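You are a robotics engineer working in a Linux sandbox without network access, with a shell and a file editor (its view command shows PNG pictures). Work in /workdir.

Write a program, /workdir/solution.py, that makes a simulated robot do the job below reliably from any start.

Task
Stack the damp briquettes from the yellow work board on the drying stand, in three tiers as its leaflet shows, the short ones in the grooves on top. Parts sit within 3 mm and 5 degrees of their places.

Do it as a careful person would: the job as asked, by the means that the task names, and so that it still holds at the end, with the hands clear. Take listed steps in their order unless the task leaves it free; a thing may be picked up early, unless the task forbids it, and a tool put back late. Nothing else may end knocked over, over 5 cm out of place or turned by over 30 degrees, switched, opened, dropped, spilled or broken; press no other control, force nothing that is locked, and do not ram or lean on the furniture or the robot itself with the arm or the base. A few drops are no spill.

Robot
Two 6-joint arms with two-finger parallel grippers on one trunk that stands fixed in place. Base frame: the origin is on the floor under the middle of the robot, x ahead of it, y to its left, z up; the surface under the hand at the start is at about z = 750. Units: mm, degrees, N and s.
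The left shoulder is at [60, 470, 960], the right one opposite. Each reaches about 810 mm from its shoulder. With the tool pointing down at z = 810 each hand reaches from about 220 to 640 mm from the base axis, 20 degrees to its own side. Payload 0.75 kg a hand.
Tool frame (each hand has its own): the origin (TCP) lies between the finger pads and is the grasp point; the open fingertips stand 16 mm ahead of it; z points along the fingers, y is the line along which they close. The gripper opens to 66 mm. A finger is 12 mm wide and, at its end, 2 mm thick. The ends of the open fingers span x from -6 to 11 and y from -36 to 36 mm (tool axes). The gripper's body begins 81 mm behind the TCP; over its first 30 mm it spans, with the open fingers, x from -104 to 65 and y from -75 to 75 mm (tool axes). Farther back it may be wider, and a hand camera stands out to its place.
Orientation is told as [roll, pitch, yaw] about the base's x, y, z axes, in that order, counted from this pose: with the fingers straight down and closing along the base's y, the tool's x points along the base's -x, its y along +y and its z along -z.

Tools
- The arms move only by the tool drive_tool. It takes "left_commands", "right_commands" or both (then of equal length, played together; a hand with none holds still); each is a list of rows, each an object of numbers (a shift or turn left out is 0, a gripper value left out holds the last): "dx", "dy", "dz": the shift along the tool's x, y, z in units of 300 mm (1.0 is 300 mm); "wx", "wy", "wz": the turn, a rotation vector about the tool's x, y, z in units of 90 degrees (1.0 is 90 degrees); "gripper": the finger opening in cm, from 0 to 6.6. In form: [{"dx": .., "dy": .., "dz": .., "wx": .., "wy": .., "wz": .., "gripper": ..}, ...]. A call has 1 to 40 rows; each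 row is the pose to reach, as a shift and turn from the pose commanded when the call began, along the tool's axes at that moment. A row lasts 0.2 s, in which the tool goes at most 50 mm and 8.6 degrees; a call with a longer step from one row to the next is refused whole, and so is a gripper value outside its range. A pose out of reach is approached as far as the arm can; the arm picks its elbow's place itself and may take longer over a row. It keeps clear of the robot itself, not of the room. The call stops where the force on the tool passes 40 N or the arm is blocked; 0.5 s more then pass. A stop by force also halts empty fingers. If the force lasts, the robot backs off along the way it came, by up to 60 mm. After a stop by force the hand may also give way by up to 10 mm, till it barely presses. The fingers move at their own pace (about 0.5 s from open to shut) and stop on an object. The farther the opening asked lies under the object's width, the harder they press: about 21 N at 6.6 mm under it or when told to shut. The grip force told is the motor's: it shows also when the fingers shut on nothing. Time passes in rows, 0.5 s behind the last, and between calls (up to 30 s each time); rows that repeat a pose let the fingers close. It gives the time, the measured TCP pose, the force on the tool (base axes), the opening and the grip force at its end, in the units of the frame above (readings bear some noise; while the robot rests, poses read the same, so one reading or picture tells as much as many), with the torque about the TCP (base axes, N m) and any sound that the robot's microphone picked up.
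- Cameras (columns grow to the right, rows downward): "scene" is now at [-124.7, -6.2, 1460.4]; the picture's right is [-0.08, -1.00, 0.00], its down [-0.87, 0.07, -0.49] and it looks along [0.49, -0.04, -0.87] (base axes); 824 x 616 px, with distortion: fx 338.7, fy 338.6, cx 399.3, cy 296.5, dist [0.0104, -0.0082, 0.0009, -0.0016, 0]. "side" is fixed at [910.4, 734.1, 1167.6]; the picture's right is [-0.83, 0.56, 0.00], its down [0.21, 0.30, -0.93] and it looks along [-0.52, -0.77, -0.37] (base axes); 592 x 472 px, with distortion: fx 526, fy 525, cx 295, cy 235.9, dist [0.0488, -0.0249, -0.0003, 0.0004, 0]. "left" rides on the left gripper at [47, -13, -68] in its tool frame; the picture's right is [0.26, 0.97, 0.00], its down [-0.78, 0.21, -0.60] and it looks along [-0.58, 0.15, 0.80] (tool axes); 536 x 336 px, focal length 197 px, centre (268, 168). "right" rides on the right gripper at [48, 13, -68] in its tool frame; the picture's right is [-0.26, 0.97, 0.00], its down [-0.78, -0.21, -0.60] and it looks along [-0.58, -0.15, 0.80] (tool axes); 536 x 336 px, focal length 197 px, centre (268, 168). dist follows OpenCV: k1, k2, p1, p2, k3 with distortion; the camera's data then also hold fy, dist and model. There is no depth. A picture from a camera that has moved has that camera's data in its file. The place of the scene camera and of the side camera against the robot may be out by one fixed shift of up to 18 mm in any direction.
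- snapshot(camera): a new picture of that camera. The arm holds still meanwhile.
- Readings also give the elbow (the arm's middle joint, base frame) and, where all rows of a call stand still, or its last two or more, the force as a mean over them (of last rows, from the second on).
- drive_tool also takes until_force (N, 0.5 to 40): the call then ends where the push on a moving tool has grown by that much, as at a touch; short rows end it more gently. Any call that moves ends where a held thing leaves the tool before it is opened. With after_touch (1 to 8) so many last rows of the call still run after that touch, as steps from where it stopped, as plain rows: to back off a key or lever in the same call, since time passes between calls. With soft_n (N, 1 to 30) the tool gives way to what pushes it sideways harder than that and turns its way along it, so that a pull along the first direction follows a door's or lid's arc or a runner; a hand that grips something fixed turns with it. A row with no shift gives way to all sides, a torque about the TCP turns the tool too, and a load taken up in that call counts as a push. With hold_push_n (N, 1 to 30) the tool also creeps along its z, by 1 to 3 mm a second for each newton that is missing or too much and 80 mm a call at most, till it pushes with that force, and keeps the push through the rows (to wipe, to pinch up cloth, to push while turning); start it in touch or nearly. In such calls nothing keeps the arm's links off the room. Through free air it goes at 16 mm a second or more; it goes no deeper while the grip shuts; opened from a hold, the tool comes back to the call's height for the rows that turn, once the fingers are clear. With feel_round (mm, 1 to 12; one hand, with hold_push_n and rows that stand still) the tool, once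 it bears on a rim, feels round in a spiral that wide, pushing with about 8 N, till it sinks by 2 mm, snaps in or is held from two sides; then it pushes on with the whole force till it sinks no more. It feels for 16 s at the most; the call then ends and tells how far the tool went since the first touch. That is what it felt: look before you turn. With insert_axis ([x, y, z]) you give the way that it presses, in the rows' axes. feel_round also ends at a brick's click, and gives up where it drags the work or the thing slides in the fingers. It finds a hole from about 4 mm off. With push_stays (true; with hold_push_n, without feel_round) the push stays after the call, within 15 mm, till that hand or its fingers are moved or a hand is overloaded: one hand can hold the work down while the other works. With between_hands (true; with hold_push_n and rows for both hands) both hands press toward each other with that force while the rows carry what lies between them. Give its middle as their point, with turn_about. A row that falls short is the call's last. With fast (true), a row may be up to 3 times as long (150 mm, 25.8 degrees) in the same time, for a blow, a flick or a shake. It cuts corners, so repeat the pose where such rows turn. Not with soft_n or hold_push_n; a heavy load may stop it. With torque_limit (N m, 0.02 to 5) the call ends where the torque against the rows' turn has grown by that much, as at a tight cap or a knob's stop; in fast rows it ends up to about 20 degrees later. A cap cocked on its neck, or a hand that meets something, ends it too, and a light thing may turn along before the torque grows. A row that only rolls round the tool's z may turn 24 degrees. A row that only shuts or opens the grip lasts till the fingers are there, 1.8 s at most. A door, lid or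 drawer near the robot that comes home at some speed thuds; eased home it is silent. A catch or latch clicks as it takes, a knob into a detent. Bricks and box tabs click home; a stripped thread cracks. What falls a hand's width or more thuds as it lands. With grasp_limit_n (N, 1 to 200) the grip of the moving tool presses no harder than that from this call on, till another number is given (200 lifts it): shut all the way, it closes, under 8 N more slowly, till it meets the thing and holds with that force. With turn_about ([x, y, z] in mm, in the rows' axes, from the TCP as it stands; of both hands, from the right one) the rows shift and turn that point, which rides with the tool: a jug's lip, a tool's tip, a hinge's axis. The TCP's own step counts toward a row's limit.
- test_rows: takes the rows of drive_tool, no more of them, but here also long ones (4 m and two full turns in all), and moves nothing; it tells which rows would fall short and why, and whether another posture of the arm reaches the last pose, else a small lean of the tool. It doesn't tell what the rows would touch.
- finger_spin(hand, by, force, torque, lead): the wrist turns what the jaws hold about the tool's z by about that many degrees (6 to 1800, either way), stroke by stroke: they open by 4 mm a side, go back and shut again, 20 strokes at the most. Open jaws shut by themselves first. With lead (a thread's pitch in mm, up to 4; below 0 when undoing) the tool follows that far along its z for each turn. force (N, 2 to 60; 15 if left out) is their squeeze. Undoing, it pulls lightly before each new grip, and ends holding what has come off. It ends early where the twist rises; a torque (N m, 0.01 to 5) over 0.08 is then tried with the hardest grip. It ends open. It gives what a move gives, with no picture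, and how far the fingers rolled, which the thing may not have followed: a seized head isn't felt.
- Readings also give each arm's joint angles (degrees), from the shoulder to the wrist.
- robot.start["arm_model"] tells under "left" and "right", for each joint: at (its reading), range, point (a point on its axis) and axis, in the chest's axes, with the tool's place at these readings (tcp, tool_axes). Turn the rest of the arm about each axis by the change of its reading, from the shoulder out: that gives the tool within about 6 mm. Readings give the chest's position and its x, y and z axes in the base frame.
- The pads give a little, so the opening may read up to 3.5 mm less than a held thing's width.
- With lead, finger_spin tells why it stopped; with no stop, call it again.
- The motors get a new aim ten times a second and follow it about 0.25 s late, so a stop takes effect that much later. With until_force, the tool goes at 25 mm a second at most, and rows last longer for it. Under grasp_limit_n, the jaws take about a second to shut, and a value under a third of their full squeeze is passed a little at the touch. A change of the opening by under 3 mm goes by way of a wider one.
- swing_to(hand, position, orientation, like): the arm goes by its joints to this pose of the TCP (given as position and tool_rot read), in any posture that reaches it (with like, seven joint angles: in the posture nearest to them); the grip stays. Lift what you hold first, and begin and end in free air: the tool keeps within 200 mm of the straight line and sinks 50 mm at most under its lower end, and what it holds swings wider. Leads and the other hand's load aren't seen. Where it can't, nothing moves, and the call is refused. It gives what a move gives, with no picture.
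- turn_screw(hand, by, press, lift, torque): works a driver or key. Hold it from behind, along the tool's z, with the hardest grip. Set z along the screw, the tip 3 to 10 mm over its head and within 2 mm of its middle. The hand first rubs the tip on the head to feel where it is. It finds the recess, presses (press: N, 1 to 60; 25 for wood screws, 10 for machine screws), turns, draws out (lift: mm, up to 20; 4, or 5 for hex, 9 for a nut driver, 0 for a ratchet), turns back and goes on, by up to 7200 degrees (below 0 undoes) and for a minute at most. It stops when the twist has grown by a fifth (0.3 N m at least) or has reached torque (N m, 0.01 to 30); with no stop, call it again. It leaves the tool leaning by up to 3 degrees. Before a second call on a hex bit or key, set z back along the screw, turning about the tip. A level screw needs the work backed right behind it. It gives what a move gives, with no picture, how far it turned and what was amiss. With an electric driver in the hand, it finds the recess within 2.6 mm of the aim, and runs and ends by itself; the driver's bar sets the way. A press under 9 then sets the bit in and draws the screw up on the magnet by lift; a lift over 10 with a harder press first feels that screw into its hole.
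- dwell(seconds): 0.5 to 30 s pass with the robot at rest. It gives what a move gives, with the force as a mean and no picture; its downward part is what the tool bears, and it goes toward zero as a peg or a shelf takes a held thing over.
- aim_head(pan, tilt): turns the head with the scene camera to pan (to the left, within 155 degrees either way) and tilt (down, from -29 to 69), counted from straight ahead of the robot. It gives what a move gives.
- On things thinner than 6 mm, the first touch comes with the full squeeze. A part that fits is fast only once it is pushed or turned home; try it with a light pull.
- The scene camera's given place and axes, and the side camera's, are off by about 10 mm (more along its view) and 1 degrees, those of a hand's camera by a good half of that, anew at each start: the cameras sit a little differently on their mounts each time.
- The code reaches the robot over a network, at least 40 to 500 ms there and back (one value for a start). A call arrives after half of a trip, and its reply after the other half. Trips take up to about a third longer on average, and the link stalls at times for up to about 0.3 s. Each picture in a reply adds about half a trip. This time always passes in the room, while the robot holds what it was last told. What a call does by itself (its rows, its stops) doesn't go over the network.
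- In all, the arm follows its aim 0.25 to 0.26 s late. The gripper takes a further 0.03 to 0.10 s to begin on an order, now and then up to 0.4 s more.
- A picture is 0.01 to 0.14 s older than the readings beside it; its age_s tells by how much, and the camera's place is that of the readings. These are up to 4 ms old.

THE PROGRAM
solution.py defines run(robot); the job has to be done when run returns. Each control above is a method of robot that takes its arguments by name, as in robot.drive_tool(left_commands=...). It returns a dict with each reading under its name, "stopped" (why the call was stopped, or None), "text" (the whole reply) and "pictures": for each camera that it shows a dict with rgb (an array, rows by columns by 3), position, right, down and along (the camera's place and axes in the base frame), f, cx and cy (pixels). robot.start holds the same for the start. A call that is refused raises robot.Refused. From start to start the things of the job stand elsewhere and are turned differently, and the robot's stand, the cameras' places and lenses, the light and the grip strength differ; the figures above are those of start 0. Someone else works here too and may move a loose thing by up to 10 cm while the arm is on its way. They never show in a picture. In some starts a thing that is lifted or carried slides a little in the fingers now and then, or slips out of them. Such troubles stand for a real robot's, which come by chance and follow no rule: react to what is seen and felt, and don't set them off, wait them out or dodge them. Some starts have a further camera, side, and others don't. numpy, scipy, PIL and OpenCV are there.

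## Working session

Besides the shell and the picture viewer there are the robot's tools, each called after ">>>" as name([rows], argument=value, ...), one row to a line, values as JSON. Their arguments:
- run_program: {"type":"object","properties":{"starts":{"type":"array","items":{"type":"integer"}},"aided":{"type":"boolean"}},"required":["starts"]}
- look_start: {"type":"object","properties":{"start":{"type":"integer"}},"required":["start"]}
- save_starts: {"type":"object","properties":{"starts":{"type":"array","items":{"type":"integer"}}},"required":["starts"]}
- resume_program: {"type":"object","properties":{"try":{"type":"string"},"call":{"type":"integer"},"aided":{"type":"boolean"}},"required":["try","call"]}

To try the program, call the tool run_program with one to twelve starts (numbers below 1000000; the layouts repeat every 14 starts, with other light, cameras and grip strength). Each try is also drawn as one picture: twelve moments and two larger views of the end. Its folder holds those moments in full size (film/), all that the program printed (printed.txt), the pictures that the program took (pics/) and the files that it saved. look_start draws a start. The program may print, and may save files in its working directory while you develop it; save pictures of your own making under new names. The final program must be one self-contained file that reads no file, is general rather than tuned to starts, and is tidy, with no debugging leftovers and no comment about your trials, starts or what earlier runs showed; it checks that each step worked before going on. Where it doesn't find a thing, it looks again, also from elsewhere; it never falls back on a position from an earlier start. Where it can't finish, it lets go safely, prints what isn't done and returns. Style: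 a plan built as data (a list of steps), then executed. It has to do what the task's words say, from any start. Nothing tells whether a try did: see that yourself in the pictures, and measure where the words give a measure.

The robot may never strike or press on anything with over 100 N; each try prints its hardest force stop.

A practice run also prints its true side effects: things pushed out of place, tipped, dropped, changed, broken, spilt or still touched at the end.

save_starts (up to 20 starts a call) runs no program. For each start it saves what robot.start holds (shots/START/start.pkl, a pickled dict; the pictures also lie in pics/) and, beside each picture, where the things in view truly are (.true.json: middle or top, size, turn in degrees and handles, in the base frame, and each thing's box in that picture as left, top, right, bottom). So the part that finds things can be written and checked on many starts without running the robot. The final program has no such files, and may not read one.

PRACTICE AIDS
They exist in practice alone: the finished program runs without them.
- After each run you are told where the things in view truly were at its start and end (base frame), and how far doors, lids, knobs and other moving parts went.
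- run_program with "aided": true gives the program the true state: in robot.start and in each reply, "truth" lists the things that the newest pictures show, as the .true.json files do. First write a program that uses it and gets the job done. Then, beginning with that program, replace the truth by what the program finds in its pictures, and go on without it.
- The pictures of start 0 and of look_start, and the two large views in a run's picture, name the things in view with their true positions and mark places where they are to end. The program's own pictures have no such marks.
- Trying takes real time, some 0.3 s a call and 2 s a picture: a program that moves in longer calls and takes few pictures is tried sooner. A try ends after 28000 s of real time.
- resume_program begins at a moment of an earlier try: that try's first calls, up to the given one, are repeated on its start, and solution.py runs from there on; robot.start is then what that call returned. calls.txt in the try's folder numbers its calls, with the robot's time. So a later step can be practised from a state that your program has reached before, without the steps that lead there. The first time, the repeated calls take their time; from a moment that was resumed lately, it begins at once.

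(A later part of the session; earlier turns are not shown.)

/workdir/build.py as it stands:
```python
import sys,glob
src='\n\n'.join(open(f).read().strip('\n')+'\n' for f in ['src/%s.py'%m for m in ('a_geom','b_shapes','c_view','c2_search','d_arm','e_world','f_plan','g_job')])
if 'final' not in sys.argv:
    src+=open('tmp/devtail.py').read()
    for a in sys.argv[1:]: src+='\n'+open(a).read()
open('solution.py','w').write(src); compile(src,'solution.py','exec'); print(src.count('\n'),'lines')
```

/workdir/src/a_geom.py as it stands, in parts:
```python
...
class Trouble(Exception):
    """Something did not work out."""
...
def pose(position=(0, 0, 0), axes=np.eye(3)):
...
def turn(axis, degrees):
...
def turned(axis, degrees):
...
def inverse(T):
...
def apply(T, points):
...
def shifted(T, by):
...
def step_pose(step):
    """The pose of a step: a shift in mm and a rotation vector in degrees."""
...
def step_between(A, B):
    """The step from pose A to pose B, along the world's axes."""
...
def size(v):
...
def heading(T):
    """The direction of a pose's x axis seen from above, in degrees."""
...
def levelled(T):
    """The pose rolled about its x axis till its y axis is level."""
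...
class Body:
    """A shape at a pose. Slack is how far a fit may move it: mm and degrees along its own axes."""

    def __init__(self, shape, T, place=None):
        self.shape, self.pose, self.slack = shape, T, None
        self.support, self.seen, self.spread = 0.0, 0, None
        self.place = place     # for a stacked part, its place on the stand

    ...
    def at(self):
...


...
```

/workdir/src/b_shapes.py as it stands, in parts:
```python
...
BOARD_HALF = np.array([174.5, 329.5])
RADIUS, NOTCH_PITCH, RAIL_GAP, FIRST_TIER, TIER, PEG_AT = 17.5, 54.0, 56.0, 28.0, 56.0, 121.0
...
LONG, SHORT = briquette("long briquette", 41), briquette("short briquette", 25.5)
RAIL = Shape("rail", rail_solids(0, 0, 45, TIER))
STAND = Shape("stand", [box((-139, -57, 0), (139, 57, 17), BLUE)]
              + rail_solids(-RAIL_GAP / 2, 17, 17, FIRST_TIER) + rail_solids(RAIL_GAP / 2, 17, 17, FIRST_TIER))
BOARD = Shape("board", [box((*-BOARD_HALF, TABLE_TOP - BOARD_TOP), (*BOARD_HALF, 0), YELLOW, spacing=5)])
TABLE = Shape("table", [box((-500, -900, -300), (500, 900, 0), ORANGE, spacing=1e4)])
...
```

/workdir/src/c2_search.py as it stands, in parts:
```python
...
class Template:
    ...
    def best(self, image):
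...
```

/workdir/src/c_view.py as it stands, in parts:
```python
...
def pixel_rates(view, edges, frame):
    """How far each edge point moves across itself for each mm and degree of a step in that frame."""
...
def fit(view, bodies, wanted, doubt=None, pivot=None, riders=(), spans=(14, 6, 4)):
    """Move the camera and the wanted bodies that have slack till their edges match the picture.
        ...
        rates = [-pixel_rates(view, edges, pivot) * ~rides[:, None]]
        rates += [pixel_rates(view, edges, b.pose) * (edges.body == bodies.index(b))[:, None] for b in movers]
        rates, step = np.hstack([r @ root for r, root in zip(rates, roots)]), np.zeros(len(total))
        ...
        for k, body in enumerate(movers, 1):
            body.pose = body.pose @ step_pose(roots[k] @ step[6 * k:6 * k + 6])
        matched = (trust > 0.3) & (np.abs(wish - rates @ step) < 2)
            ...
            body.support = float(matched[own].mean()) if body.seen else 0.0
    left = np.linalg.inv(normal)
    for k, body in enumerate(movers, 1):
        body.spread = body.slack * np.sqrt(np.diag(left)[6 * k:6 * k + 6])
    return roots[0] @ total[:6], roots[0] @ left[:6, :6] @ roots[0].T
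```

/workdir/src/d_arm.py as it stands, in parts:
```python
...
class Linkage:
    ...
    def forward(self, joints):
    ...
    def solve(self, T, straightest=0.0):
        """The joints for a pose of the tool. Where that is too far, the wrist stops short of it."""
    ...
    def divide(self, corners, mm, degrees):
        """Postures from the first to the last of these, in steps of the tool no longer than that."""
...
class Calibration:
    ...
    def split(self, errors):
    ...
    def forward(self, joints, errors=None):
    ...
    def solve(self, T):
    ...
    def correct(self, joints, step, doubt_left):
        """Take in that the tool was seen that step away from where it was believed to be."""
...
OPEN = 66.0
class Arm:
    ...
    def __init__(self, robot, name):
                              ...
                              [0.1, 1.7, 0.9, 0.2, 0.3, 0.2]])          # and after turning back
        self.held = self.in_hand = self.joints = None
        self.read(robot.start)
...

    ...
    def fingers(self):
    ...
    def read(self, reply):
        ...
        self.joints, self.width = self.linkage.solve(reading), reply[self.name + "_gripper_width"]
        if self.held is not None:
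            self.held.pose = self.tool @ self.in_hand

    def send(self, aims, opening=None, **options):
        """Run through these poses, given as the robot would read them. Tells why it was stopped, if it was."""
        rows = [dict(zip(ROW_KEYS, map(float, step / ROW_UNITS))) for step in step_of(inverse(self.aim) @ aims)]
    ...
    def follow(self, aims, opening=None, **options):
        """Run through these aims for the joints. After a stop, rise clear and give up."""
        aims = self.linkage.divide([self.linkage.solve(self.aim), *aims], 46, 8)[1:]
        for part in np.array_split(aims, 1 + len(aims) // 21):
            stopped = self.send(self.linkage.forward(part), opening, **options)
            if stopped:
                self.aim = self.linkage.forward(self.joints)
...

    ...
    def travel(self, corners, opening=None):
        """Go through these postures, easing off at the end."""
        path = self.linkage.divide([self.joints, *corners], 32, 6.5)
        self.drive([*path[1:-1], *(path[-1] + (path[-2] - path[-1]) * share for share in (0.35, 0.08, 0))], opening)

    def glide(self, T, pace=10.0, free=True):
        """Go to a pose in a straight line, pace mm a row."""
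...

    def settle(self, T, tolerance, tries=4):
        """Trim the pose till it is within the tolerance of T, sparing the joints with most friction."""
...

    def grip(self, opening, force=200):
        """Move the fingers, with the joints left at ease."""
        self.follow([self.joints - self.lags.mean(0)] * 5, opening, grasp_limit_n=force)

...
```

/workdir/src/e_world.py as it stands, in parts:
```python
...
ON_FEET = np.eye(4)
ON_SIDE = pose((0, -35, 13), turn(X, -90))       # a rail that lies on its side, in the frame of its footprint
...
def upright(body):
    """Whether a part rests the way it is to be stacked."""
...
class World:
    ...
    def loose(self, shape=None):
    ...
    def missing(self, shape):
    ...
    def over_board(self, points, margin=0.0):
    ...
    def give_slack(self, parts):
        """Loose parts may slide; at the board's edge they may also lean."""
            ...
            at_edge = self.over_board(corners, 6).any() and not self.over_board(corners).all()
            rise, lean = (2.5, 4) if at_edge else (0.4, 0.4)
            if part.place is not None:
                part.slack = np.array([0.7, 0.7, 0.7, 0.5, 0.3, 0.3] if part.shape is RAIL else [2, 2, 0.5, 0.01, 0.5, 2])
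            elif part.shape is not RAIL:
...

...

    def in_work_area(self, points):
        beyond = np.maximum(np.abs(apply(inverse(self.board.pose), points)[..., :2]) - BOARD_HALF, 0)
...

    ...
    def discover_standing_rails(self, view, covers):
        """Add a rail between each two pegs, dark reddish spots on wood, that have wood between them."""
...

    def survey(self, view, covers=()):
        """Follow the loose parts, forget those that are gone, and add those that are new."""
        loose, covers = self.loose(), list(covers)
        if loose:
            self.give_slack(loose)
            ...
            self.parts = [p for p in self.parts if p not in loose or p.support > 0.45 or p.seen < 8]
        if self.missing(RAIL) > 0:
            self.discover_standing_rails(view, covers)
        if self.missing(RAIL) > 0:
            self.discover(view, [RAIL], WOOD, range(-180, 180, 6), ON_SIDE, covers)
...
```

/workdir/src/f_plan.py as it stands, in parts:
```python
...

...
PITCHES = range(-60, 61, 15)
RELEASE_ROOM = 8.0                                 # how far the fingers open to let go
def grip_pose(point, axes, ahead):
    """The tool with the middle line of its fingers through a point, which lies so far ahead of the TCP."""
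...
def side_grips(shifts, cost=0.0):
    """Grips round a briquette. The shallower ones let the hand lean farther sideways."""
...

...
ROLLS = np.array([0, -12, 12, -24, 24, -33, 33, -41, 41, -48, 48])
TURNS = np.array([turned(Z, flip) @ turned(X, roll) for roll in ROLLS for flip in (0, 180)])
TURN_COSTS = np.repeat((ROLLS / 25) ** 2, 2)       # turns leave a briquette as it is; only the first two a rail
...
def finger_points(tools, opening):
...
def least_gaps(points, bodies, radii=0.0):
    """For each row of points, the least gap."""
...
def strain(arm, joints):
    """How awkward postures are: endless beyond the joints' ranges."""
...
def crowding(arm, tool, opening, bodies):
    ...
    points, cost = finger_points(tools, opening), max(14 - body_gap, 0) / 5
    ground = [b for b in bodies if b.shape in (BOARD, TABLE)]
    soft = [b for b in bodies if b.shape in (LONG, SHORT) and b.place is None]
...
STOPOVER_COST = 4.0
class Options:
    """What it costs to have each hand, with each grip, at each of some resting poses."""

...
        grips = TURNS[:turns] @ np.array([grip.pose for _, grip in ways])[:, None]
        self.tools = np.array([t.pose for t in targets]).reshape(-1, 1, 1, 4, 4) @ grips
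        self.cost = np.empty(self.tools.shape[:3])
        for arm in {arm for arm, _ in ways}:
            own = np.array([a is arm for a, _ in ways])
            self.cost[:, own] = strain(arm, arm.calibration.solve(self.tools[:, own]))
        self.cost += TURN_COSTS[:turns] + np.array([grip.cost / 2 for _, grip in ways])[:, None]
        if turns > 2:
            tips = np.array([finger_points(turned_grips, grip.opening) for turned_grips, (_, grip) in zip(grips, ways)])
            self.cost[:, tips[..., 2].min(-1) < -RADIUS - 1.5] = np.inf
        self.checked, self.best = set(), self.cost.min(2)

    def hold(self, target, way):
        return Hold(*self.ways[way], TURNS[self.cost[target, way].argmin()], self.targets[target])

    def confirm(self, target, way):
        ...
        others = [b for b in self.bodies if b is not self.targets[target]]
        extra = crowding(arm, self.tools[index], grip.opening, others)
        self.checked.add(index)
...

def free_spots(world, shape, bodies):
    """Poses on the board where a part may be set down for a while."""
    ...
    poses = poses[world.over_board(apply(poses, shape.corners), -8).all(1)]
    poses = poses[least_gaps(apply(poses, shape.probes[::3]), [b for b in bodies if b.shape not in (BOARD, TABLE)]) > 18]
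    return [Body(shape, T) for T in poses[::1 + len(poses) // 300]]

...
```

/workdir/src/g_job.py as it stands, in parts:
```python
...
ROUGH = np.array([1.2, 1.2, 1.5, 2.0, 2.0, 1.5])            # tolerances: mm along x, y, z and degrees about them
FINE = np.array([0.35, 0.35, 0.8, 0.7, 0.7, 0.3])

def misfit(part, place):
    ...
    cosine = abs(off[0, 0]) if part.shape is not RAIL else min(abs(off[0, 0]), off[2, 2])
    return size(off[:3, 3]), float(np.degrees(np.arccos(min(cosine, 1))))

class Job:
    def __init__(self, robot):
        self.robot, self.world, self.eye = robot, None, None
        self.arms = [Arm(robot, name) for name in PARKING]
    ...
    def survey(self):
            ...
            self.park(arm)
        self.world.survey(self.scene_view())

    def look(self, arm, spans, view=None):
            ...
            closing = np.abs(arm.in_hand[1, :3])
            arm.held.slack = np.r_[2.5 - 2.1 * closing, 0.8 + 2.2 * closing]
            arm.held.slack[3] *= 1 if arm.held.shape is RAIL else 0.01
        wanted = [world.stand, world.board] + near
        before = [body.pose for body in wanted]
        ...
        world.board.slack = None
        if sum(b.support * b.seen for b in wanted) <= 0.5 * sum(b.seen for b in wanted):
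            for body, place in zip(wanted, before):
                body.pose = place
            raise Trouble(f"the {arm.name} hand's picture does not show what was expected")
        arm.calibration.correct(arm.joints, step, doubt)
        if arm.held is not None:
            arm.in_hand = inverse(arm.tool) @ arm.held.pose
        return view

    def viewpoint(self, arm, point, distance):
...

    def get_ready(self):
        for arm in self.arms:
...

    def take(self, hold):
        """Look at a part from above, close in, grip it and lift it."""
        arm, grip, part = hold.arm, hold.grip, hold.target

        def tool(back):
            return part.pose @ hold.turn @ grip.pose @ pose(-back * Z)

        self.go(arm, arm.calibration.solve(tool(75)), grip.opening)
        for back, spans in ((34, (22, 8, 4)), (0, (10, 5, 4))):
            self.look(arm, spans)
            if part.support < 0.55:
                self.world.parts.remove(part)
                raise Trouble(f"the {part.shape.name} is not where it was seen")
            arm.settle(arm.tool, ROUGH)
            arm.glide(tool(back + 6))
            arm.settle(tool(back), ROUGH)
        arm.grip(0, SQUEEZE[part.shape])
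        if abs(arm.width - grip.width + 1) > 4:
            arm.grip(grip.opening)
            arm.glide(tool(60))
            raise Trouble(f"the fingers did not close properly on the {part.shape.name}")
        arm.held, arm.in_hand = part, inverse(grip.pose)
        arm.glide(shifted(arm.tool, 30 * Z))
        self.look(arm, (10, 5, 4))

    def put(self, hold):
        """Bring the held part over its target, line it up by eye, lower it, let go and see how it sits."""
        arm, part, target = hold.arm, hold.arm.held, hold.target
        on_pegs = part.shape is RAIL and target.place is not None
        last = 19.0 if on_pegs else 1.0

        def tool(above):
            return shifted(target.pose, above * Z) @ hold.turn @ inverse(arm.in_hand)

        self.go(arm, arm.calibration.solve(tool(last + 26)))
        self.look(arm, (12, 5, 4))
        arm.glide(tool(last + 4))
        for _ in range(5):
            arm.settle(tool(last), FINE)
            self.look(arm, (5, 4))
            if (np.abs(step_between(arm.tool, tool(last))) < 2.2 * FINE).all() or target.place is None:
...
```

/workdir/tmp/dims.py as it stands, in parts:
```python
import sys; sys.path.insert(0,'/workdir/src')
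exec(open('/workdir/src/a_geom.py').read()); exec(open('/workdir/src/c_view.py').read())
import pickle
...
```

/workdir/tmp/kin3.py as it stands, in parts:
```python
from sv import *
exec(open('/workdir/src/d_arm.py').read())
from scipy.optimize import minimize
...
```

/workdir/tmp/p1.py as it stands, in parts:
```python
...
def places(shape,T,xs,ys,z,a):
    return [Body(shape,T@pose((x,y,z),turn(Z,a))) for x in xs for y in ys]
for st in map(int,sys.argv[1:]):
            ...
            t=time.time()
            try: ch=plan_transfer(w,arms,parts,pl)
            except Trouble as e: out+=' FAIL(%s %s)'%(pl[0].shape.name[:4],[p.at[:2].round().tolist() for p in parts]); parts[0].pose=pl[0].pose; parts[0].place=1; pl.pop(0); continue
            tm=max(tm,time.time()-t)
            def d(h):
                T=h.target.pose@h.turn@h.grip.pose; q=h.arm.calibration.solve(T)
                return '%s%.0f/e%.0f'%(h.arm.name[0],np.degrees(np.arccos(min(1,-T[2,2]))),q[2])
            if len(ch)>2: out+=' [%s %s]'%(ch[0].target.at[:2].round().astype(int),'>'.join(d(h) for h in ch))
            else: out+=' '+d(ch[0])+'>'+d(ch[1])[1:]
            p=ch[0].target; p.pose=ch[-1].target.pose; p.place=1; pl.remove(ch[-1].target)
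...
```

```bash
cd /workdir && python3 - <<'EOF'
def sub(path,*pairs):
    s=open(path).read()
    for a,b in zip(pairs[::2],pairs[1::2]):
        assert a in s,(path,a)
        s=s.replace(a,b)
    open(path,'w').write(s)
open('tmp/ed.py','w').write('''def sub(path,*pairs):
    path='/workdir/'+path; s=open(path).read()
    for a,b in zip(pairs[::2],pairs[1::2]):
        assert a in s,(path,a)
        s=s.replace(a,b)
    open(path,'w').write(s)
def between(path,a,b,new):
    path='/workdir/'+path; s=open(path).read(); i=s.index(a); j=s.index(b,i) if b else len(s)
    open(path,'w').write(s[:i]+new+s[j:])
''')
exec(open('tmp/ed.py').read())
sub('src/a_geom.py','''    """A shape at a pose. Slack is how far a fit may move it: mm and degrees along its own axes."""''',
'''    """A shape at a pose. Slack is how far a fit may move it: mm along its own axes, degrees about its pivot."""''',
'''self.shape, self.pose, self.slack = shape, T, None
        self.support, self.seen, self.spread = 0.0, 0, None''','''self.shape, self.pose, self.slack, self.pivot = shape, T, None, pose()
        self.support, self.seen = 0.0, 0''')
sub('src/c_view.py','pixel_rates(view, edges, b.pose) *','pixel_rates(view, edges, b.pose @ b.pivot) *',
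'body.pose = body.pose @ step_pose(roots[k] @ step[6 * k:6 * k + 6])','body.pose = body.pose @ body.pivot @ step_pose(roots[k] @ step[6 * k:6 * k + 6]) @ inverse(body.pivot)',
'''    left = np.linalg.inv(normal)
    for k, body in enumerate(movers, 1):
        body.spread = body.slack * np.sqrt(np.diag(left)[6 * k:6 * k + 6])
    return roots[0] @ total[:6], roots[0] @ left[:6, :6] @ roots[0].T
''','''    return roots[0] @ total[:6], roots[0] @ inverse(normal)[:6, :6] @ roots[0].T


def choose(view, bodies, part, guesses, spans=(10, 5, 4)):
    """Make a part that one of the guesses (shape, pose) which, once fitted, the picture bears out best."""
    results = []
    for part.shape, part.pose in guesses:
        fit(view, bodies, [part], spans=spans)
        results.append(((2 * part.support - 1) * part.seen, part.shape, part.pose, part.support, part.seen))
    _, part.shape, part.pose, part.support, part.seen = max(results, key=lambda result: result[0])
''')
sub('src/d_arm.py','''        if self.held is not None:
            self.held.pose = self.tool @ self.in_hand
''','''        if self.held is not None:
            self.held.pose = self.tool @ self.in_hand
            if self.width < 8:
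                self.held = None
''','''        aims = self.linkage.divide([self.linkage.solve(self.aim), *aims], 46, 8)[1:]
        for part in np.array_split(aims, 1 + len(aims) // 21):
            stopped = self.send(self.linkage.forward(part), opening, **options)
''','''        aims, held = self.linkage.divide([self.linkage.solve(self.aim), *aims], 48, 8.3)[1:], self.held
        for part in np.array_split(aims, 1 + len(aims) // 21):
            stopped = self.send(self.linkage.forward(part), opening, **options)
            stopped = stopped or (self.held is not held and "its fingers are empty")
''','[self.joints, *corners], 32, 6.5)','[self.joints, *corners], 42, 7.5)','def settle(self, T, tolerance, tries=4)','def settle(self, T, tolerance, tries=3)',
'self.follow([self.joints - self.lags.mean(0)] * 5, opening','self.follow([self.joints - self.lags.mean(0)] * (3 if opening else 6), opening')

# ---- planner
sub('src/f_plan.py','''Grip = namedtuple("Grip", "pose width opening cost")     # the tool's pose in the part's frame, shut and open widths
''','''# The tool's pose in the part's frame and the fingers' widths, shut and open. Only a firm grip will do for stacking.
Grip = namedtuple("Grip", "pose width opening cost firm", defaults=[True])
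''')
between('src/f_plan.py','GRIPS = {','ROLLS =','''def beam_grips():
    """Grips on a rail's beam: flat on a tooth, or, to reach farther, leaning on two edges in a notch."""
    flat = [Grip(grip_pose((shift, 0, 52), turn(Y, pitch), 3), 14, 32, (pitch / 50) ** 2 + (shift / 35) ** 2)
            for shift in (-NOTCH_PITCH, 0, NOTCH_PITCH) for pitch in PITCHES]
    return flat + [Grip(grip_pose((shift, 0, 51), turn(X, roll) @ turn(Y, pitch), 2), 17.5, 40, 4 + (pitch / 50) ** 2, False)
                   for shift in (-NOTCH_PITCH / 2, NOTCH_PITCH / 2) for pitch in PITCHES[1:-1] for roll in (-36, 36)]


def leg_grips():
    """Grips on a rail's leg from under the beam. With these a rail can be turned about its length."""
    return [Grip(grip_pose((PEG_AT, -np.sign(lean) * 3, 20), turn(X, lean) @ turn(Z, spin), 6), 26, 42, 8, False)
            for lean in (-135, -115, -90, -55, -45, 45, 55, 90, 115, 135) for spin in (-90, 90)]


GRIPS = {LONG: side_grips((-30, -15, 0, 15, 30)),
         SHORT: [Grip(grip_pose(0 * X, turn(Z, 90), 6), 52, OPEN, 0)] + side_grips((0,), 3),
         RAIL: beam_grips() + leg_grips()}
''')
between('src/f_plan.py','def free_spots',None,'''def free_spots(world, part, bodies):
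    """Poses on the board where a part may be set down for a while."""
    grid = np.mgrid[30 - BOARD_HALF[0]:BOARD_HALF[0]:36, 30 - BOARD_HALF[1]:BOARD_HALF[1]:40, 0:1].reshape(3, -1).T
    stances = [pose(RADIUS * Z)] if part.shape is not RAIL else [ON_FEET] if upright(part) else [ON_FEET, ON_SIDE]
    stances = [turned(Z, angle) @ T for T in stances for angle in range(0, 360 if T is ON_SIDE else 180, 30)]
    poses = (world.board.pose @ pose(grid)[:, None] @ np.array(stances)).reshape(-1, 4, 4)
    poses = poses[world.over_board(apply(poses, part.shape.hull.corners), -8).all(1)]
    others = [b for b in bodies if b.shape not in (BOARD, TABLE) and b is not part]
    poses = poses[least_gaps(apply(poses, part.shape.probes[::3]), others) > 20]
    return [Body(part.shape, T) for T in np.random.default_rng(0).permutation(poses)[:300]]


def plan_transfer(world, arms, parts, targets, bodies):
    """The holds by which one of these parts gets to one of these targets, or None. A held part starts from the hand."""
    shape, holder = parts[0].shape, next((arm for arm in arms if arm.held is parts[0]), None)
    ways, turns = [(arm, grip) for arm in arms for grip in GRIPS[shape]], 2 if shape is RAIL else len(TURNS)
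    if holder is not None:
        firm = holder.grip_used.firm or holder.width < 14.5
        ways.append((holder, Grip(inverse(holder.in_hand), holder.width, holder.width + RELEASE_ROOM, 0, firm)))
    sources = Options(parts, ways, turns, bodies)
    if holder is not None:
        sources.best[0] = np.r_[np.full(len(ways) - 1, np.inf), 0]
        sources.checked.update((0, len(ways) - 1, k) for k in range(turns))
    bodies = [b for b in bodies if len(parts) > 1 or b is not parts[0]]
    ends = Options(targets, ways, turns if targets[0].place is not None else 2, bodies)
    chain, cost = cheapest_chain(sources, Options([], ways, 2, bodies), ends)
    if cost > STOPOVER_COST + 3:
        spots = free_spots(world, min(parts, key=upright), bodies + parts[1:] + parts[:len(parts) > 1])
        chain, cost = cheapest_chain(sources, Options(spots, ways, 2, bodies), ends)
    return chain
''')
sub('src/f_plan.py','''        if turns > 2:
''','''        self.cost[np.outer([t.place is not None for t in targets], [not grip.firm for _, grip in ways]) > 0] = np.inf
        if turns > 2:
''','''        spots = free_spots(world, min(parts, key=upright), bodies + parts[1:] + parts[:len(parts) > 1])''','''        spots = free_spots(world, shape, bodies, lying=not all(map(upright, parts)))''',
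'def free_spots(world, part, bodies):','def free_spots(world, shape, bodies, lying=False):','if part.shape is not RAIL else [ON_FEET] if upright(part) else [ON_FEET, ON_SIDE]','if shape is not RAIL else [ON_FEET, ON_SIDE] if lying else [ON_FEET]',
'part.shape.hull.corners), -8','shape.hull.corners), -8','(BOARD, TABLE) and b is not part]','(BOARD, TABLE)]','part.shape.probes[::3]','shape.probes[::3]','Body(part.shape, T) for T','Body(shape, T) for T')
sub('src/d_arm.py','self.held = self.in_hand = self.joints = None','self.held = self.in_hand = self.grip_used = self.joints = None')

# ---- world
sub('src/e_world.py','''    def in_work_area(''','''    def on_stand(self, part):
        """Whether a part lies on the stand or on the stack, in its place or not."""
        return (np.abs(apply(inverse(self.stand.pose), part.at)[:2]) < STAND.corners[:, :2].max(0)).all()

    def in_work_area(''','''            if part.place is not None:
''','''            part.pivot = pose()
            if part.place is not None:
''','''            rise, lean = (2.5, 4) if at_edge else (0.4, 0.4)''','''            rise, lean = (2.5, 4) if at_edge or self.on_stand(part) else (0.4, 0.4)''',
'''        loose, covers = self.loose(), list(covers)
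        if loose:''','''        loose, covers = [p for p in self.loose() if not self.on_stand(p) and p not in held], list(covers)
        if loose:''','def survey(self, view, covers=()):','def survey(self, view, covers=(), held=()):')

# ---- job
sub('src/g_job.py','FINE = np.array([0.35, 0.35, 0.8, 0.7, 0.7, 0.3])','FINE = np.array([0.5, 0.5, 0.9, 0.8, 0.8, 0.4])\nSEATED = (2.2, 4.0)                                         # mm and degrees from its place that a stacked part may sit',
'''        self.world.survey(self.scene_view())
''','''        self.world.survey(self.scene_view(), held=[arm.held for arm in self.arms])
''','''            arm.held.slack = np.r_[2.5 - 2.1 * closing, 0.8 + 2.2 * closing]
            arm.held.slack[3] *= 1 if arm.held.shape is RAIL else 0.01
''','''            arm.held.slack = np.r_[2.5 - 2.1 * closing, (0.8 if arm.grip_used.firm else 3) + 2.2 * closing]
            arm.held.slack[3] *= 1 if arm.held.shape is RAIL else 0.01
            arm.held.pivot = pose(inverse(arm.in_hand)[:3, 3] * (arm.held.shape is RAIL))
            near += [arm.held] * (arm.held not in near)
''','''        if sum(b.support * b.seen for b in wanted) <= 0.5 * sum(b.seen for b in wanted):
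            for body, place in zip(wanted, before):
                body.pose = place
            raise Trouble(f"the {arm.name} hand's picture does not show what was expected")
        arm.calibration.correct(arm.joints, step, doubt)
        if arm.held is not None:
            arm.in_hand = inverse(arm.tool) @ arm.held.pose
        return view
''','''        matched = sum(b.support * b.seen for b in wanted) > 0.45 * sum(b.seen for b in wanted)
        for body, T in zip(wanted, before):
            if not matched or (body.support < 0.5 and body is not arm.held):
                body.pose = T
        if not matched:
            raise Trouble(f"the {arm.name} hand's picture does not show what was expected")
        arm.calibration.correct(arm.joints, step, doubt)
        if arm.held is not None:
            self.find_in_hand(arm, view)
        return view

    def find_in_hand(self, arm, view):
        """Note how the held part sits between the fingers. If it has shifted there, seek it first."""
        part = arm.held
        if part.support < 0.6:
            start, axis = arm.tool @ arm.in_hand, inverse(arm.in_hand)[:3, 1]
            moves = [np.zeros(6)] + [np.r_[X * mm, 0 * X] for mm in (-16, -8, 8, 16)]
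            moves += [np.r_[0 * X, axis * degrees] for degrees in (-20, -10, 10, 20)]
            moves += [np.r_[0 * X, X * degrees] for degrees in (-36, -24, -12, 12, 24, 36) if not arm.grip_used.firm]
            guesses = [start @ part.pivot @ step_pose(move) @ inverse(part.pivot) for move in moves]
            choose(view, self.world.bodies + arm.fingers(), part, [(part.shape, T) for T in [part.pose] + guesses])
        arm.in_hand = inverse(arm.tool) @ part.pose

    def identify(self, arm, view, part):
        """Make sure from close by whether a briquette is a long or a short one, and where it begins."""
        others = [(shape, part.pose @ pose(X * mm)) for shape in (LONG, SHORT) for mm in (-15.5, 15.5)]
        self.world.give_slack([part])
        choose(view, self.world.bodies + arm.fingers(), part, [(part.shape, part.pose)] + others)

    def search(self, shape):
        """Look over the work area with the hands' cameras till a loose part of this shape is found."""
        world = self.world
        doubtful = [p.at for p in world.loose() if shape is not RAIL and world.missing(p.shape) < 0]
        grid = [(x, y, 0) for y in (0, 230, -230, -420) for x in (60, 230, -110)]
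        for point in doubtful + list(apply(world.board.pose, grid)):
            arm = min(self.arms, key=lambda a: size(a.linkage.shoulder - point))
            try:
                self.clear_way_for(arm)
                self.go(arm, self.viewpoint(arm, point, 190), OPEN)
                view = self.look(arm, (14, 6, 4))
            except Trouble:
                continue
            for part in [p for p in world.loose() if p.shape is not RAIL and p.seen > 30]:
                self.identify(arm, view, part)
            if not world.loose(shape):
                world.add_new(view, arm.fingers())
            if world.loose(shape):
                return
        raise Trouble(f"no further {shape.name} is to be seen")
''')
sub('src/e_world.py','''        if self.missing(RAIL) > 0:
            self.discover_standing_rails(view, covers)
''','''        self.add_new(view, covers)

    def add_new(self, view, covers):
        if self.missing(RAIL) > 0:
            self.discover_standing_rails(view, covers)
''')
sub('src/g_job.py','''    def get_ready(self):''','''    def clear_way_for(self, arm):
        for other in self.arms:
            if other is not arm:
                self.park(other)

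    def get_ready(self):''')
between('src/g_job.py','    def take(self, hold):',None,'''    def take(self, hold):
        """Look at a part from above, close in, grip it and lift it."""
        arm, grip, part, shape = hold.arm, hold.grip, hold.target, hold.target.shape

        def tool(back):
            return part.pose @ hold.turn @ grip.pose @ pose(-back * Z)

        self.clear_way_for(arm)
        self.go(arm, arm.calibration.solve(tool(75)), grip.opening)
        for back, spans in ((34, (22, 8, 4)), (3, (10, 5, 4))):
            view = self.look(arm, spans)
            if shape is not RAIL and back > 30:
                self.identify(arm, view, part)
            if part.support < 0.55:
                self.world.parts.remove(part)
            if part.support < 0.55 or part.shape is not shape:
                raise Trouble(f"the {shape.name} is not where it seemed to be")
            arm.glide(tool(back))
        arm.settle(tool(0), ROUGH)
        arm.grip(0, SQUEEZE[shape])
        if abs(arm.width - grip.width + 1) > (4 if grip.firm else 7):
            arm.grip(grip.opening)
            arm.glide(tool(60))
            raise Trouble(f"the fingers did not close properly on the {shape.name}")
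        arm.held, arm.in_hand, arm.grip_used = part, inverse(grip.pose), grip
        self.carried = part
        arm.glide(shifted(arm.tool, 30 * Z))
        if not grip.firm:
            self.look(arm, (14, 6, 4))

    def put(self, hold):
        """Bring the held part over its target, line it up by eye, lower it, let go and see how it sits."""
        arm, part, target = hold.arm, hold.arm.held, hold.target
        on_pegs = part.shape is RAIL and target.place is not None
        last = 19.0 if on_pegs else 1.0

        def tool(above):
            return shifted(target.pose, above * Z) @ hold.turn @ inverse(arm.in_hand)

        self.go(arm, arm.calibration.solve(tool(last + 26)))
        self.look(arm, (12, 5, 4))
        arm.glide(tool(last + 2))
        for _ in range(6):
            arm.settle(tool(last), FINE if target.place is not None else ROUGH)
            self.look(arm, (6, 4))
            if (np.abs(step_between(arm.tool, tool(last))) > 2 * (FINE if target.place is not None else ROUGH)).any():
                continue
            if not on_pegs:
                break
            arm.glide(tool(-3), pace=6, free=False)
            self.look(arm, (10, 5, 4))
            if (misfit(part, target.pose) < (3, 2)).all():
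                break
            arm.glide(tool(last + 4), free=False)
        else:
            raise Trouble(f"the {part.shape.name} could not be brought home")
        arm.held = self.carried = None
        part.pose = part.pose if part.shape is RAIL else levelled(part.pose)
        arm.grip(arm.width + RELEASE_ROOM)
        arm.glide(arm.tool @ pose(-40 * Z))
        self.look(arm, (10, 5, 4))
        if target.place is not None:
            if part.support < 0.5 or (misfit(part, target.pose) > SEATED).any():
                raise Trouble(f"the {part.shape.name} does not sit in its place")
            part.place = target.place

    # ------------------------------------------------------------ the steps

    def open_places(self, step):
        places = [Body(step.shape, self.world.stand.pose @ place, place) for place in step.places]
        return [p for p in places if not any(part.place is p.place for part in self.world.parts)]

    def plan(self, parts, targets, bodies=None):
        return plan_transfer(self.world, self.arms, parts, targets, bodies or self.world.bodies)

    def carry(self, chain, targets):
        """Do the first stage of a chain. Where to put the part is decided anew once it is seen in the hand."""
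        if chain is not None and self.carried is None:
            self.take(chain[0])
            chain = self.plan([self.carried], targets)
        if chain is None:
            raise Trouble(f"no hand can bring the {targets[0].shape.name} there")
        self.put(chain[1])

    def make_room(self, parts, places):
        """Set aside a loose part that keeps the hand from the ones that are wanted."""
        world = self.world
        fixed = [b for b in world.bodies if b not in world.loose()]
        chain = self.plan(parts, places, fixed)
        if chain is None:
            raise Trouble(f"no hand reaches a {parts[0].shape.name}")
        arm, grip, turn_, wanted = chain[0]
        tool = wanted.pose @ turn_ @ grip.pose
        blocker = max((p for p in world.loose() if p is not wanted),
                      key=lambda p: (crowding(arm, tool, grip.opening, [p]), -size(p.at - wanted.at)))
        spots = [s for s in free_spots(world, blocker.shape, world.bodies) if size(s.at - wanted.at) > 220]
        self.carry(self.plan([blocker], spots) if spots else None, spots or places)

    def transfer(self, step):
        """Bring one part to a place of the step, or at least nearer to that."""
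        world, targets = self.world, self.open_places(step)
        astray = [self.carried] if self.carried else [p for p in world.loose() if world.on_stand(p)][:1]
        if astray and astray[0].shape is not step.shape:
            targets = free_spots(world, astray[0].shape, world.bodies)
        elif not world.loose(step.shape):
            self.search(step.shape)
        parts = astray or world.loose(step.shape)
        chain = self.plan(parts, targets)
        if chain is None and not astray:
            self.make_room(parts, targets)
        else:
            self.carry(chain, targets)

    def fill(self, step):
        """Transfer parts till all places of the step are filled. Give up when that gets nowhere."""
        idle = 0
        while count := len(self.open_places(step)):
            try:
                self.survey()
                self.transfer(step)
            except Trouble as trouble:
                print(f"{step.name}: {trouble}")
                if self.carried and all(arm.held is None for arm in self.arms):
                    self.world.parts.remove(self.carried)
                    self.carried = None
            idle = idle + 1 if len(self.open_places(step)) >= count else 0
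            if idle > 6:
                raise Trouble(f"the {step.name} makes no headway")

    def finish(self):
        """Set down what is still held, and take the hands away."""
        for arm in self.arms if self.world else ():
            try:
                if arm.held is not None:
                    spots = free_spots(self.world, arm.held.shape, self.world.bodies)
                    self.carry(self.plan([arm.held], spots), spots)
                self.park(arm)
            except Trouble as trouble:
                print(trouble)


def run(robot):
    job, to_do = Job(robot), list(PLAN)
    try:
        job.get_ready()
        while to_do:
            job.fill(to_do[0])
            to_do.pop(0)
    except (Trouble, robot.Refused) as trouble:
        print(f"Stopped: {trouble}. Not done: {', '.join(step.name for step in to_do)}.")
    job.finish()
''')
sub('src/g_job.py','self.robot, self.world, self.eye = robot, None, None','self.robot, self.world, self.eye, self.carried = robot, None, None, None',
'return size(off[:3, 3]), float(np.degrees(np.arccos(min(cosine, 1))))','return np.array([size(off[:3, 3]), np.degrees(np.arccos(min(cosine, 1)))])')
sub('tmp/p1.py','''            try: ch=plan_transfer(w,arms,parts,pl)
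            except Trouble as e: out+=''','''            ch=plan_transfer(w,arms,parts,pl,w.bodies)
            if ch is None: ch=plan_transfer(w,arms,parts,pl,[b for b in w.bodies if b not in w.loose()]); out+=' BLOCKED'
            if ch is None: out+=''','Body(shape,T@pose((x,y,z),turn(Z,a)))','Body(shape,T@pose((x,y,z),turn(Z,a)),1)',"else: out+=' '+d(ch[0])+'>'+d(ch[1])[1:]","else: out+=' '+d(ch[0])[0]","return '%s%.0f/e%.0f'%(h.arm.name[0],","return '%s%s%.0f/e%.0f'%(h.arm.name[0],{26:'LEG',17.5:'PIN'}.get(h.grip.width,''),")
EOF
cd tmp && export OMP_NUM_THREADS=1 OPENBLAS_NUM_THREADS=1 && (python3 p1.py 0 1 2 3 4 5 6 > o1.txt 2>&1 & python3 p1.py 7 8 9 10 11 12 13 > o2.txt 2>&1; wait; cat o1.txt o2.txt)
```

```text
0: l l l l | l l | l r l r | l [[641 -24] rPIN46/e38>rPIN46/e43>l15/e59>l15/e86] | r r r [[ 274 -111] r15/e106>r15/e54>l30/e45>l32/e116] | r r [[ 516 -196] r46/e91>r45/e40>l0/e51>l0/e86] | 9s max 2.8
1: l l l l | l l | l r l l | l l | r r r [[ 712 -149] r46/e39>r45/e45>l30/e52>l32/e110] | r r [[ 566 -196] r0/e35>r0/e87>l45/e35>l45/e58>l0/e63>l0/e77] | 7s max 1.6
2: r l l l | l l | r l l r | l l | l r r r | r r [[ 302 -349] r15/e125>r15/e102>r0/e112>r24/e26] | 3s max 0.6
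3: l l l l | l l | l r l l | l l | r l [[386 -61] r15/e77>r15/e105>l15/e44>l19/e99] [[665 -75] r43/e31>r30/e55>l15/e45>l15/e101] | r r [[ 518 -149] r12/e26>r0/e81>l0/e38>l0/e94] | 6s max 1.7
4: l l r l | l l | l r l r | [[617  59] lPIN36/e33>lPIN36/e39>l0/e74>l0/e50] [[664  59] lPIN46/e37>lPIN46/e114>l15/e94>l15/e51] | r l r BLOCKED [[ 739 -181] r48/e33>r0/e78>l45/e39>l45/e88] | r r BLOCKED FAIL(shor [[616.0, -245.0]]) | 6s max 2.4
5: r l l l | l l | r l l l | l l | r r r r | r r none | 2s max 0.8
6: r l l l | l l | r l r r | l [[627 -89] rPIN39/e52>rPIN39/e45>l15/e57>l15/e75] | l r l r | r r r | 2s max 0.3
7: l l l l | l l | r l r r | l l | r l r r | r r [[ 523 -126] r12/e46>r0/e44>l45/e46>l45/e58>l0/e60>l0/e86] | 7s max 1.5
8: l r l l | l l | r l r l | l [[611   0] lPIN46/e44>lPIN46/e65>l0/e103>l0/e61] | l r r r | r r r | 6s max 2.7
9: r l r l | l l | r l l r | l l | l r l r | r r r | 2s max 0.4
10: l l r l | l l | r l r l | l l | l r r r | r r none | 5s max 1.7
11: l l l l | l l | l l r l | l l | r l l [[679 -72] r50/e33>r45/e47>l0/e54>l0/e82] | r r [[ 517 -147] r12/e26>r0/e81>l0/e38>l0/e95] | 3s max 0.5
12: l l l r | l l | l l r l | BLOCKED l l | r r r [[ 692 -159] r38/e41>r30/e43>l30/e36>l32/e101] | r r r | 3s max 0.8
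13: r l l l | l l | r l l l | l [[602  80] lLEG25/e47>lLEG25/e51>lLEG45/e43>lLEG45/e60>l0/e97>l0/e61] | r r r [[ 330 -161] r15/e106>r15/e44>l30/e55>l32/e107] | r r r | 6s max 2.7
```

```bash
cd /workdir/tmp && export OMP_NUM_THREADS=1 OPENBLAS_NUM_THREADS=1
cat > p3.py <<'EOF'
import sys; sys.argv=sys.argv[:1]
exec(open('p2.py').read().split("if __name__")[0])
w,arms=setup(4)
print([(b.shape.name,b.at.round(),round(heading(b.pose))) for b in w.clutter+[p for p in w.parts if p.shape is SHORT]])
p=[p for p in w.parts if p.shape is SHORT and p.at[0]>600][0]; w.parts=[p]
ways=[(a,g) for a in arms for g in GRIPS[p.shape]]
o=Options([p],ways,len(TURNS),w.bodies)
R_=[]
for i in map(tuple,np.argwhere(np.isfinite(o.cost))):
    a,g=ways[i[1]]; ex=crowding(a,o.tools[i],g.opening,[b for b in w.bodies if b is not p]); R_.append((round(o.cost[i]+ex,1),a.name,g.pose[:3,2].round(2),g.opening,ROLLS[i[2]//2]))
print(sorted(R_,key=lambda r:r[0])[:4])
for x in(-54,0,54):
    pl=places(SHORT,w.stand.pose,(x,),(0,),45.5+112+22.3,90); t=time.time(); ch=plan_transfer(w,arms,[p],pl,w.bodies); print(pl[0].at,ch and [(h.arm.name,h.target.at.round()) for h in ch],time.time()-t)
EOF
python3 p3.py
```

```text
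[('bin', array([519., 548., 750.]), 0), ('leaflet', array([ 528., -557.,  750.]), 18), ('short briquette', array([ 402., -243.,  777.]), 5), ('short briquette', array([ 616., -245.,  776.]), 4), ('short briquette', array([ 510., -245.,  776.]), 4)]
[(np.float64(2.8), 'right', array([ 0.5 ,  0.  , -0.87]), 45, np.int64(-12)), (np.float64(3.3), 'right', array([ 0.26,  0.  , -0.97]), 45, np.int64(-12)), (np.float64(3.5), 'right', array([-0.5 ,  0.  , -0.87]), 45, np.int64(12)), (np.float64(4.3), 'right', array([ 0.5 ,  0.  , -0.87]), 42, np.int64(-12))]
[419.  113.  938.8] [('right', array([ 616., -245.,  776.])), ('right', array([419., 113., 939.]))] 0.06956815719604492
[419.   59.  938.8] [('right', array([ 616., -245.,  776.])), ('right', array([419.,  59., 939.]))] 0.014491081237792969
[419.    5.  938.8] [('right', array([ 616., -245.,  776.])), ('right', array([419.,   5., 939.]))] 0.028766870498657227
```

```bash
cd /workdir/tmp && export OMP_NUM_THREADS=1 OPENBLAS_NUM_THREADS=1 && cat > p3.py <<'EOF'
import sys; sys.argv=['','4']
s=open('p1.py').read().replace("if ch is None: out+=' FAIL","if ch is None: break\n            if ch is None: out+=' FAIL")
exec(s)
p=parts[0]; print([x.at for x in pl]); ways=[(a,g) for a in arms for g in GRIPS[p.shape]]
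for nm,o in (('src',Options([p],ways,len(TURNS),w.bodies)),('end',Options(pl,ways,len(TURNS),w.bodies))):
    R_=[]; why={}
    for i in map(tuple,np.argwhere(np.isfinite(o.cost))):
        a,g=ways[i[1]]; ex=crowding(a,o.tools[i],g.opening,[b for b in w.bodies if b is not p]); R_.append((round(float(o.cost[i]+ex),1),a.name,g.pose[:3,2].round(2),g.opening,int(ROLLS[i[2]//2])))
        for b in w.bodies:
            if b is not p and np.isinf(ex) and np.isinf(crowding(a,o.tools[i],g.opening,[b])): why[b.shape.name[:5]]=why.get(b.shape.name[:5],0)+1
    print(nm,len(R_),sorted(R_,key=lambda r:r[0])[:3],why)
EOF
python3 p3.py
```

```text
4: l l r l | l l | l r l r | [[617  59] lPIN36/e33>lPIN36/e39>l0/e74>l0/e50] [[664  59] lPIN46/e37>lPIN46/e114>l15/e94>l15/e51] | r l r BLOCKED [[ 739 -181] r48/e33>r0/e78>l45/e39>l45/e88] | r r BLOCKED | 6s max 2.5
[array([419. , 113. , 938.8])]
src 109 [(2.8, 'right', array([ 0.5 ,  0.  , -0.87]), 45, -12), (3.3, 'right', array([ 0.26,  0.  , -0.97]), 45, -12), (3.5, 'right', array([-0.5 ,  0.  , -0.87]), 45, 12)] {'leafl': 71, 'rail': 2}
end 243 [(0.2, 'left', array([ 0.,  0., -1.]), 66.0, 0), (0.4, 'left', array([ 0.,  0., -1.]), 66.0, 12), (0.8, 'left', array([ 0.,  0., -1.]), 66.0, 0)] {'long ': 290, 'short': 88}
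```

```bash
cd /workdir/tmp && export OMP_NUM_THREADS=1 OPENBLAS_NUM_THREADS=1 && python3 - <<'EOF'
exec(open('ed.py').read())
between('src/f_plan.py','    def __init__(self, targets, ways, turns, bodies):','    def hold(','''    def __init__(self, targets, ways, turns, bodies):
        self.targets, self.ways, self.bodies = targets, ways, bodies
        self.grips = TURNS[:turns] @ np.array([grip.pose for _, grip in ways])[:, None]
        own = TURN_COSTS[:turns] + np.array([grip.cost / 2 for _, grip in ways])[:, None]
        if turns > 2:
            tips = np.array([finger_points(tools, grip.opening) for tools, (_, grip) in zip(self.grips, ways)])
            own[tips[..., 2].min(-1) < -RADIUS - 1.5] = np.inf
        self.cost = np.tile(own, (len(targets), 1, 1))
        self.cost[np.outer([t.place is not None for t in targets], [not grip.firm for _, grip in ways]) > 0] = np.inf
        for arm in {arm for arm, _ in ways}:
            its = np.isfinite(own) & np.array([a is arm for a, _ in ways])[:, None]
            for cost, target in zip(self.cost, targets):
                cost[its] += strain(arm, arm.calibration.solve(target.pose @ self.grips[its]))
        self.checked, self.best = set(), self.cost.min(2)

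''')
sub('src/f_plan.py','crowding(arm, self.tools[index], grip.opening, others)','crowding(arm, self.targets[target].pose @ self.grips[index[1:]], grip.opening, others)',
'Options(targets, ways, turns if targets[0].place is not None else 2, bodies)','Options(targets, ways, min(turns, 14), bodies)','Options(spots, ways, 2, bodies)','Options(spots, ways, min(turns, 10), bodies)')
EOF
python3 p1.py 4 1; cd .. && cat > tmp/h2.py <<'EOF'
PLAN[:] = [PLAN[1], PLAN[3]]
EOF
python3 build.py tmp/h2.py
```

```text
4: l l r l | l l | l r l r | [[617  59] lPIN36/e33>lPIN36/e39>l0/e74>l0/e50] [[664  59] lPIN46/e37>lPIN46/e114>l15/e94>l15/e51] | r l r BLOCKED [[ 739 -181] r48/e33>r0/e85>r46/e103>r45/e20] | r r BLOCKED FAIL(shor [[616.0, -245.0]]) | 26s max 9.6
1: l l l l | l l | l r l l | l l | r r r [[ 712 -149] r46/e39>r45/e45>l30/e52>l32/e110] | r r [[ 566 -196] r32/e67>r32/e41>l24/e30>l0/e77] | 11s max 2.5
1614 lines
```

```bash
cd /workdir/tmp && export OMP_NUM_THREADS=1 OPENBLAS_NUM_THREADS=1 && wc -l ../src/*.py | tail -9 && python3 - <<'EOF'
import sys; sys.argv=['','4']
s=open('p1.py').read().replace("if ch is None: out+=' FAIL","if ch is None: break\n            if ch is None: out+=' FAIL")
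exec(s)
p=parts[0]; ways=[(a,g) for a in arms for g in GRIPS[p.shape]]
sp=free_spots(w,SHORT,w.bodies); o=Options(sp,ways,10,w.bodies); L=np.array([a.name=='left' for a,g in ways])
both=np.isfinite(o.best[:,L].min(1))&np.isfinite(o.best[:,~L].min(1)); print(len(sp),both.sum())
src=Options([p],ways,len(TURNS),w.bodies); end=Options(pl,ways,14,w.bodies)
import collections; n=collections.Counter(); c0=Options.confirm
def c(self,t,wy):
    r=c0(self,t,wy); n[(self is src,self is end,r)]+=1; return r
Options.confirm=c
print(cheapest_chain(src,o,end),n, np.isfinite(src.best).sum(),np.isfinite(end.best).sum())
print([(ways[k][0].name,ways[k][1].pose[:3,2].round(2),ways[k][1].opening,src.best[0,k].round(1)) for k in np.flatnonzero(np.isfinite(src.best[0]))][:8])
EOF
```

```text
  178 ../src/a_geom.py
   50 ../src/b_shapes.py
   82 ../src/c2_search.py
  237 ../src/c_view.py
  227 ../src/d_arm.py
  200 ../src/e_world.py
  211 ../src/f_plan.py
  333 ../src/g_job.py
 1518 total
4: l l r l | l l | l r l r | [[617  59] lPIN36/e33>lPIN36/e39>l0/e74>l0/e50] [[664  59] lPIN46/e37>lPIN46/e114>l15/e94>l15/e51] | r l r BLOCKED [[ 739 -181] r48/e33>r0/e85>r46/e103>r45/e20] | r r BLOCKED | 23s max 8.7
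300 35
(None, inf) Counter({(False, False, np.False_): 1464, (False, False, True): 598, (True, False, True): 565, (False, True, True): 432, (False, True, False): 190, (True, False, np.False_): 57}) 20 4
[('right', array([ 0.71,  0.  , -0.71]), 48, np.float64(5.9)), ('right', array([ 0.71,  0.  , -0.71]), 45, np.float64(4.5)), ('right', array([ 0.71,  0.  , -0.71]), 42, np.float64(5.9)), ('right', array([ 0.5 ,  0.  , -0.87]), 48, np.float64(4.6)), ('right', array([ 0.5 ,  0.  , -0.87]), 45, np.float64(2.8)), ('right', array([ 0.5 ,  0.  , -0.87]), 42, np.float64(4.3)), ('right', array([ 0.26,  0.  , -0.97]), 48, np.float64(5.1)), ('right', array([ 0.26,  0.  , -0.97]), 45, np.float64(3.3))]
```

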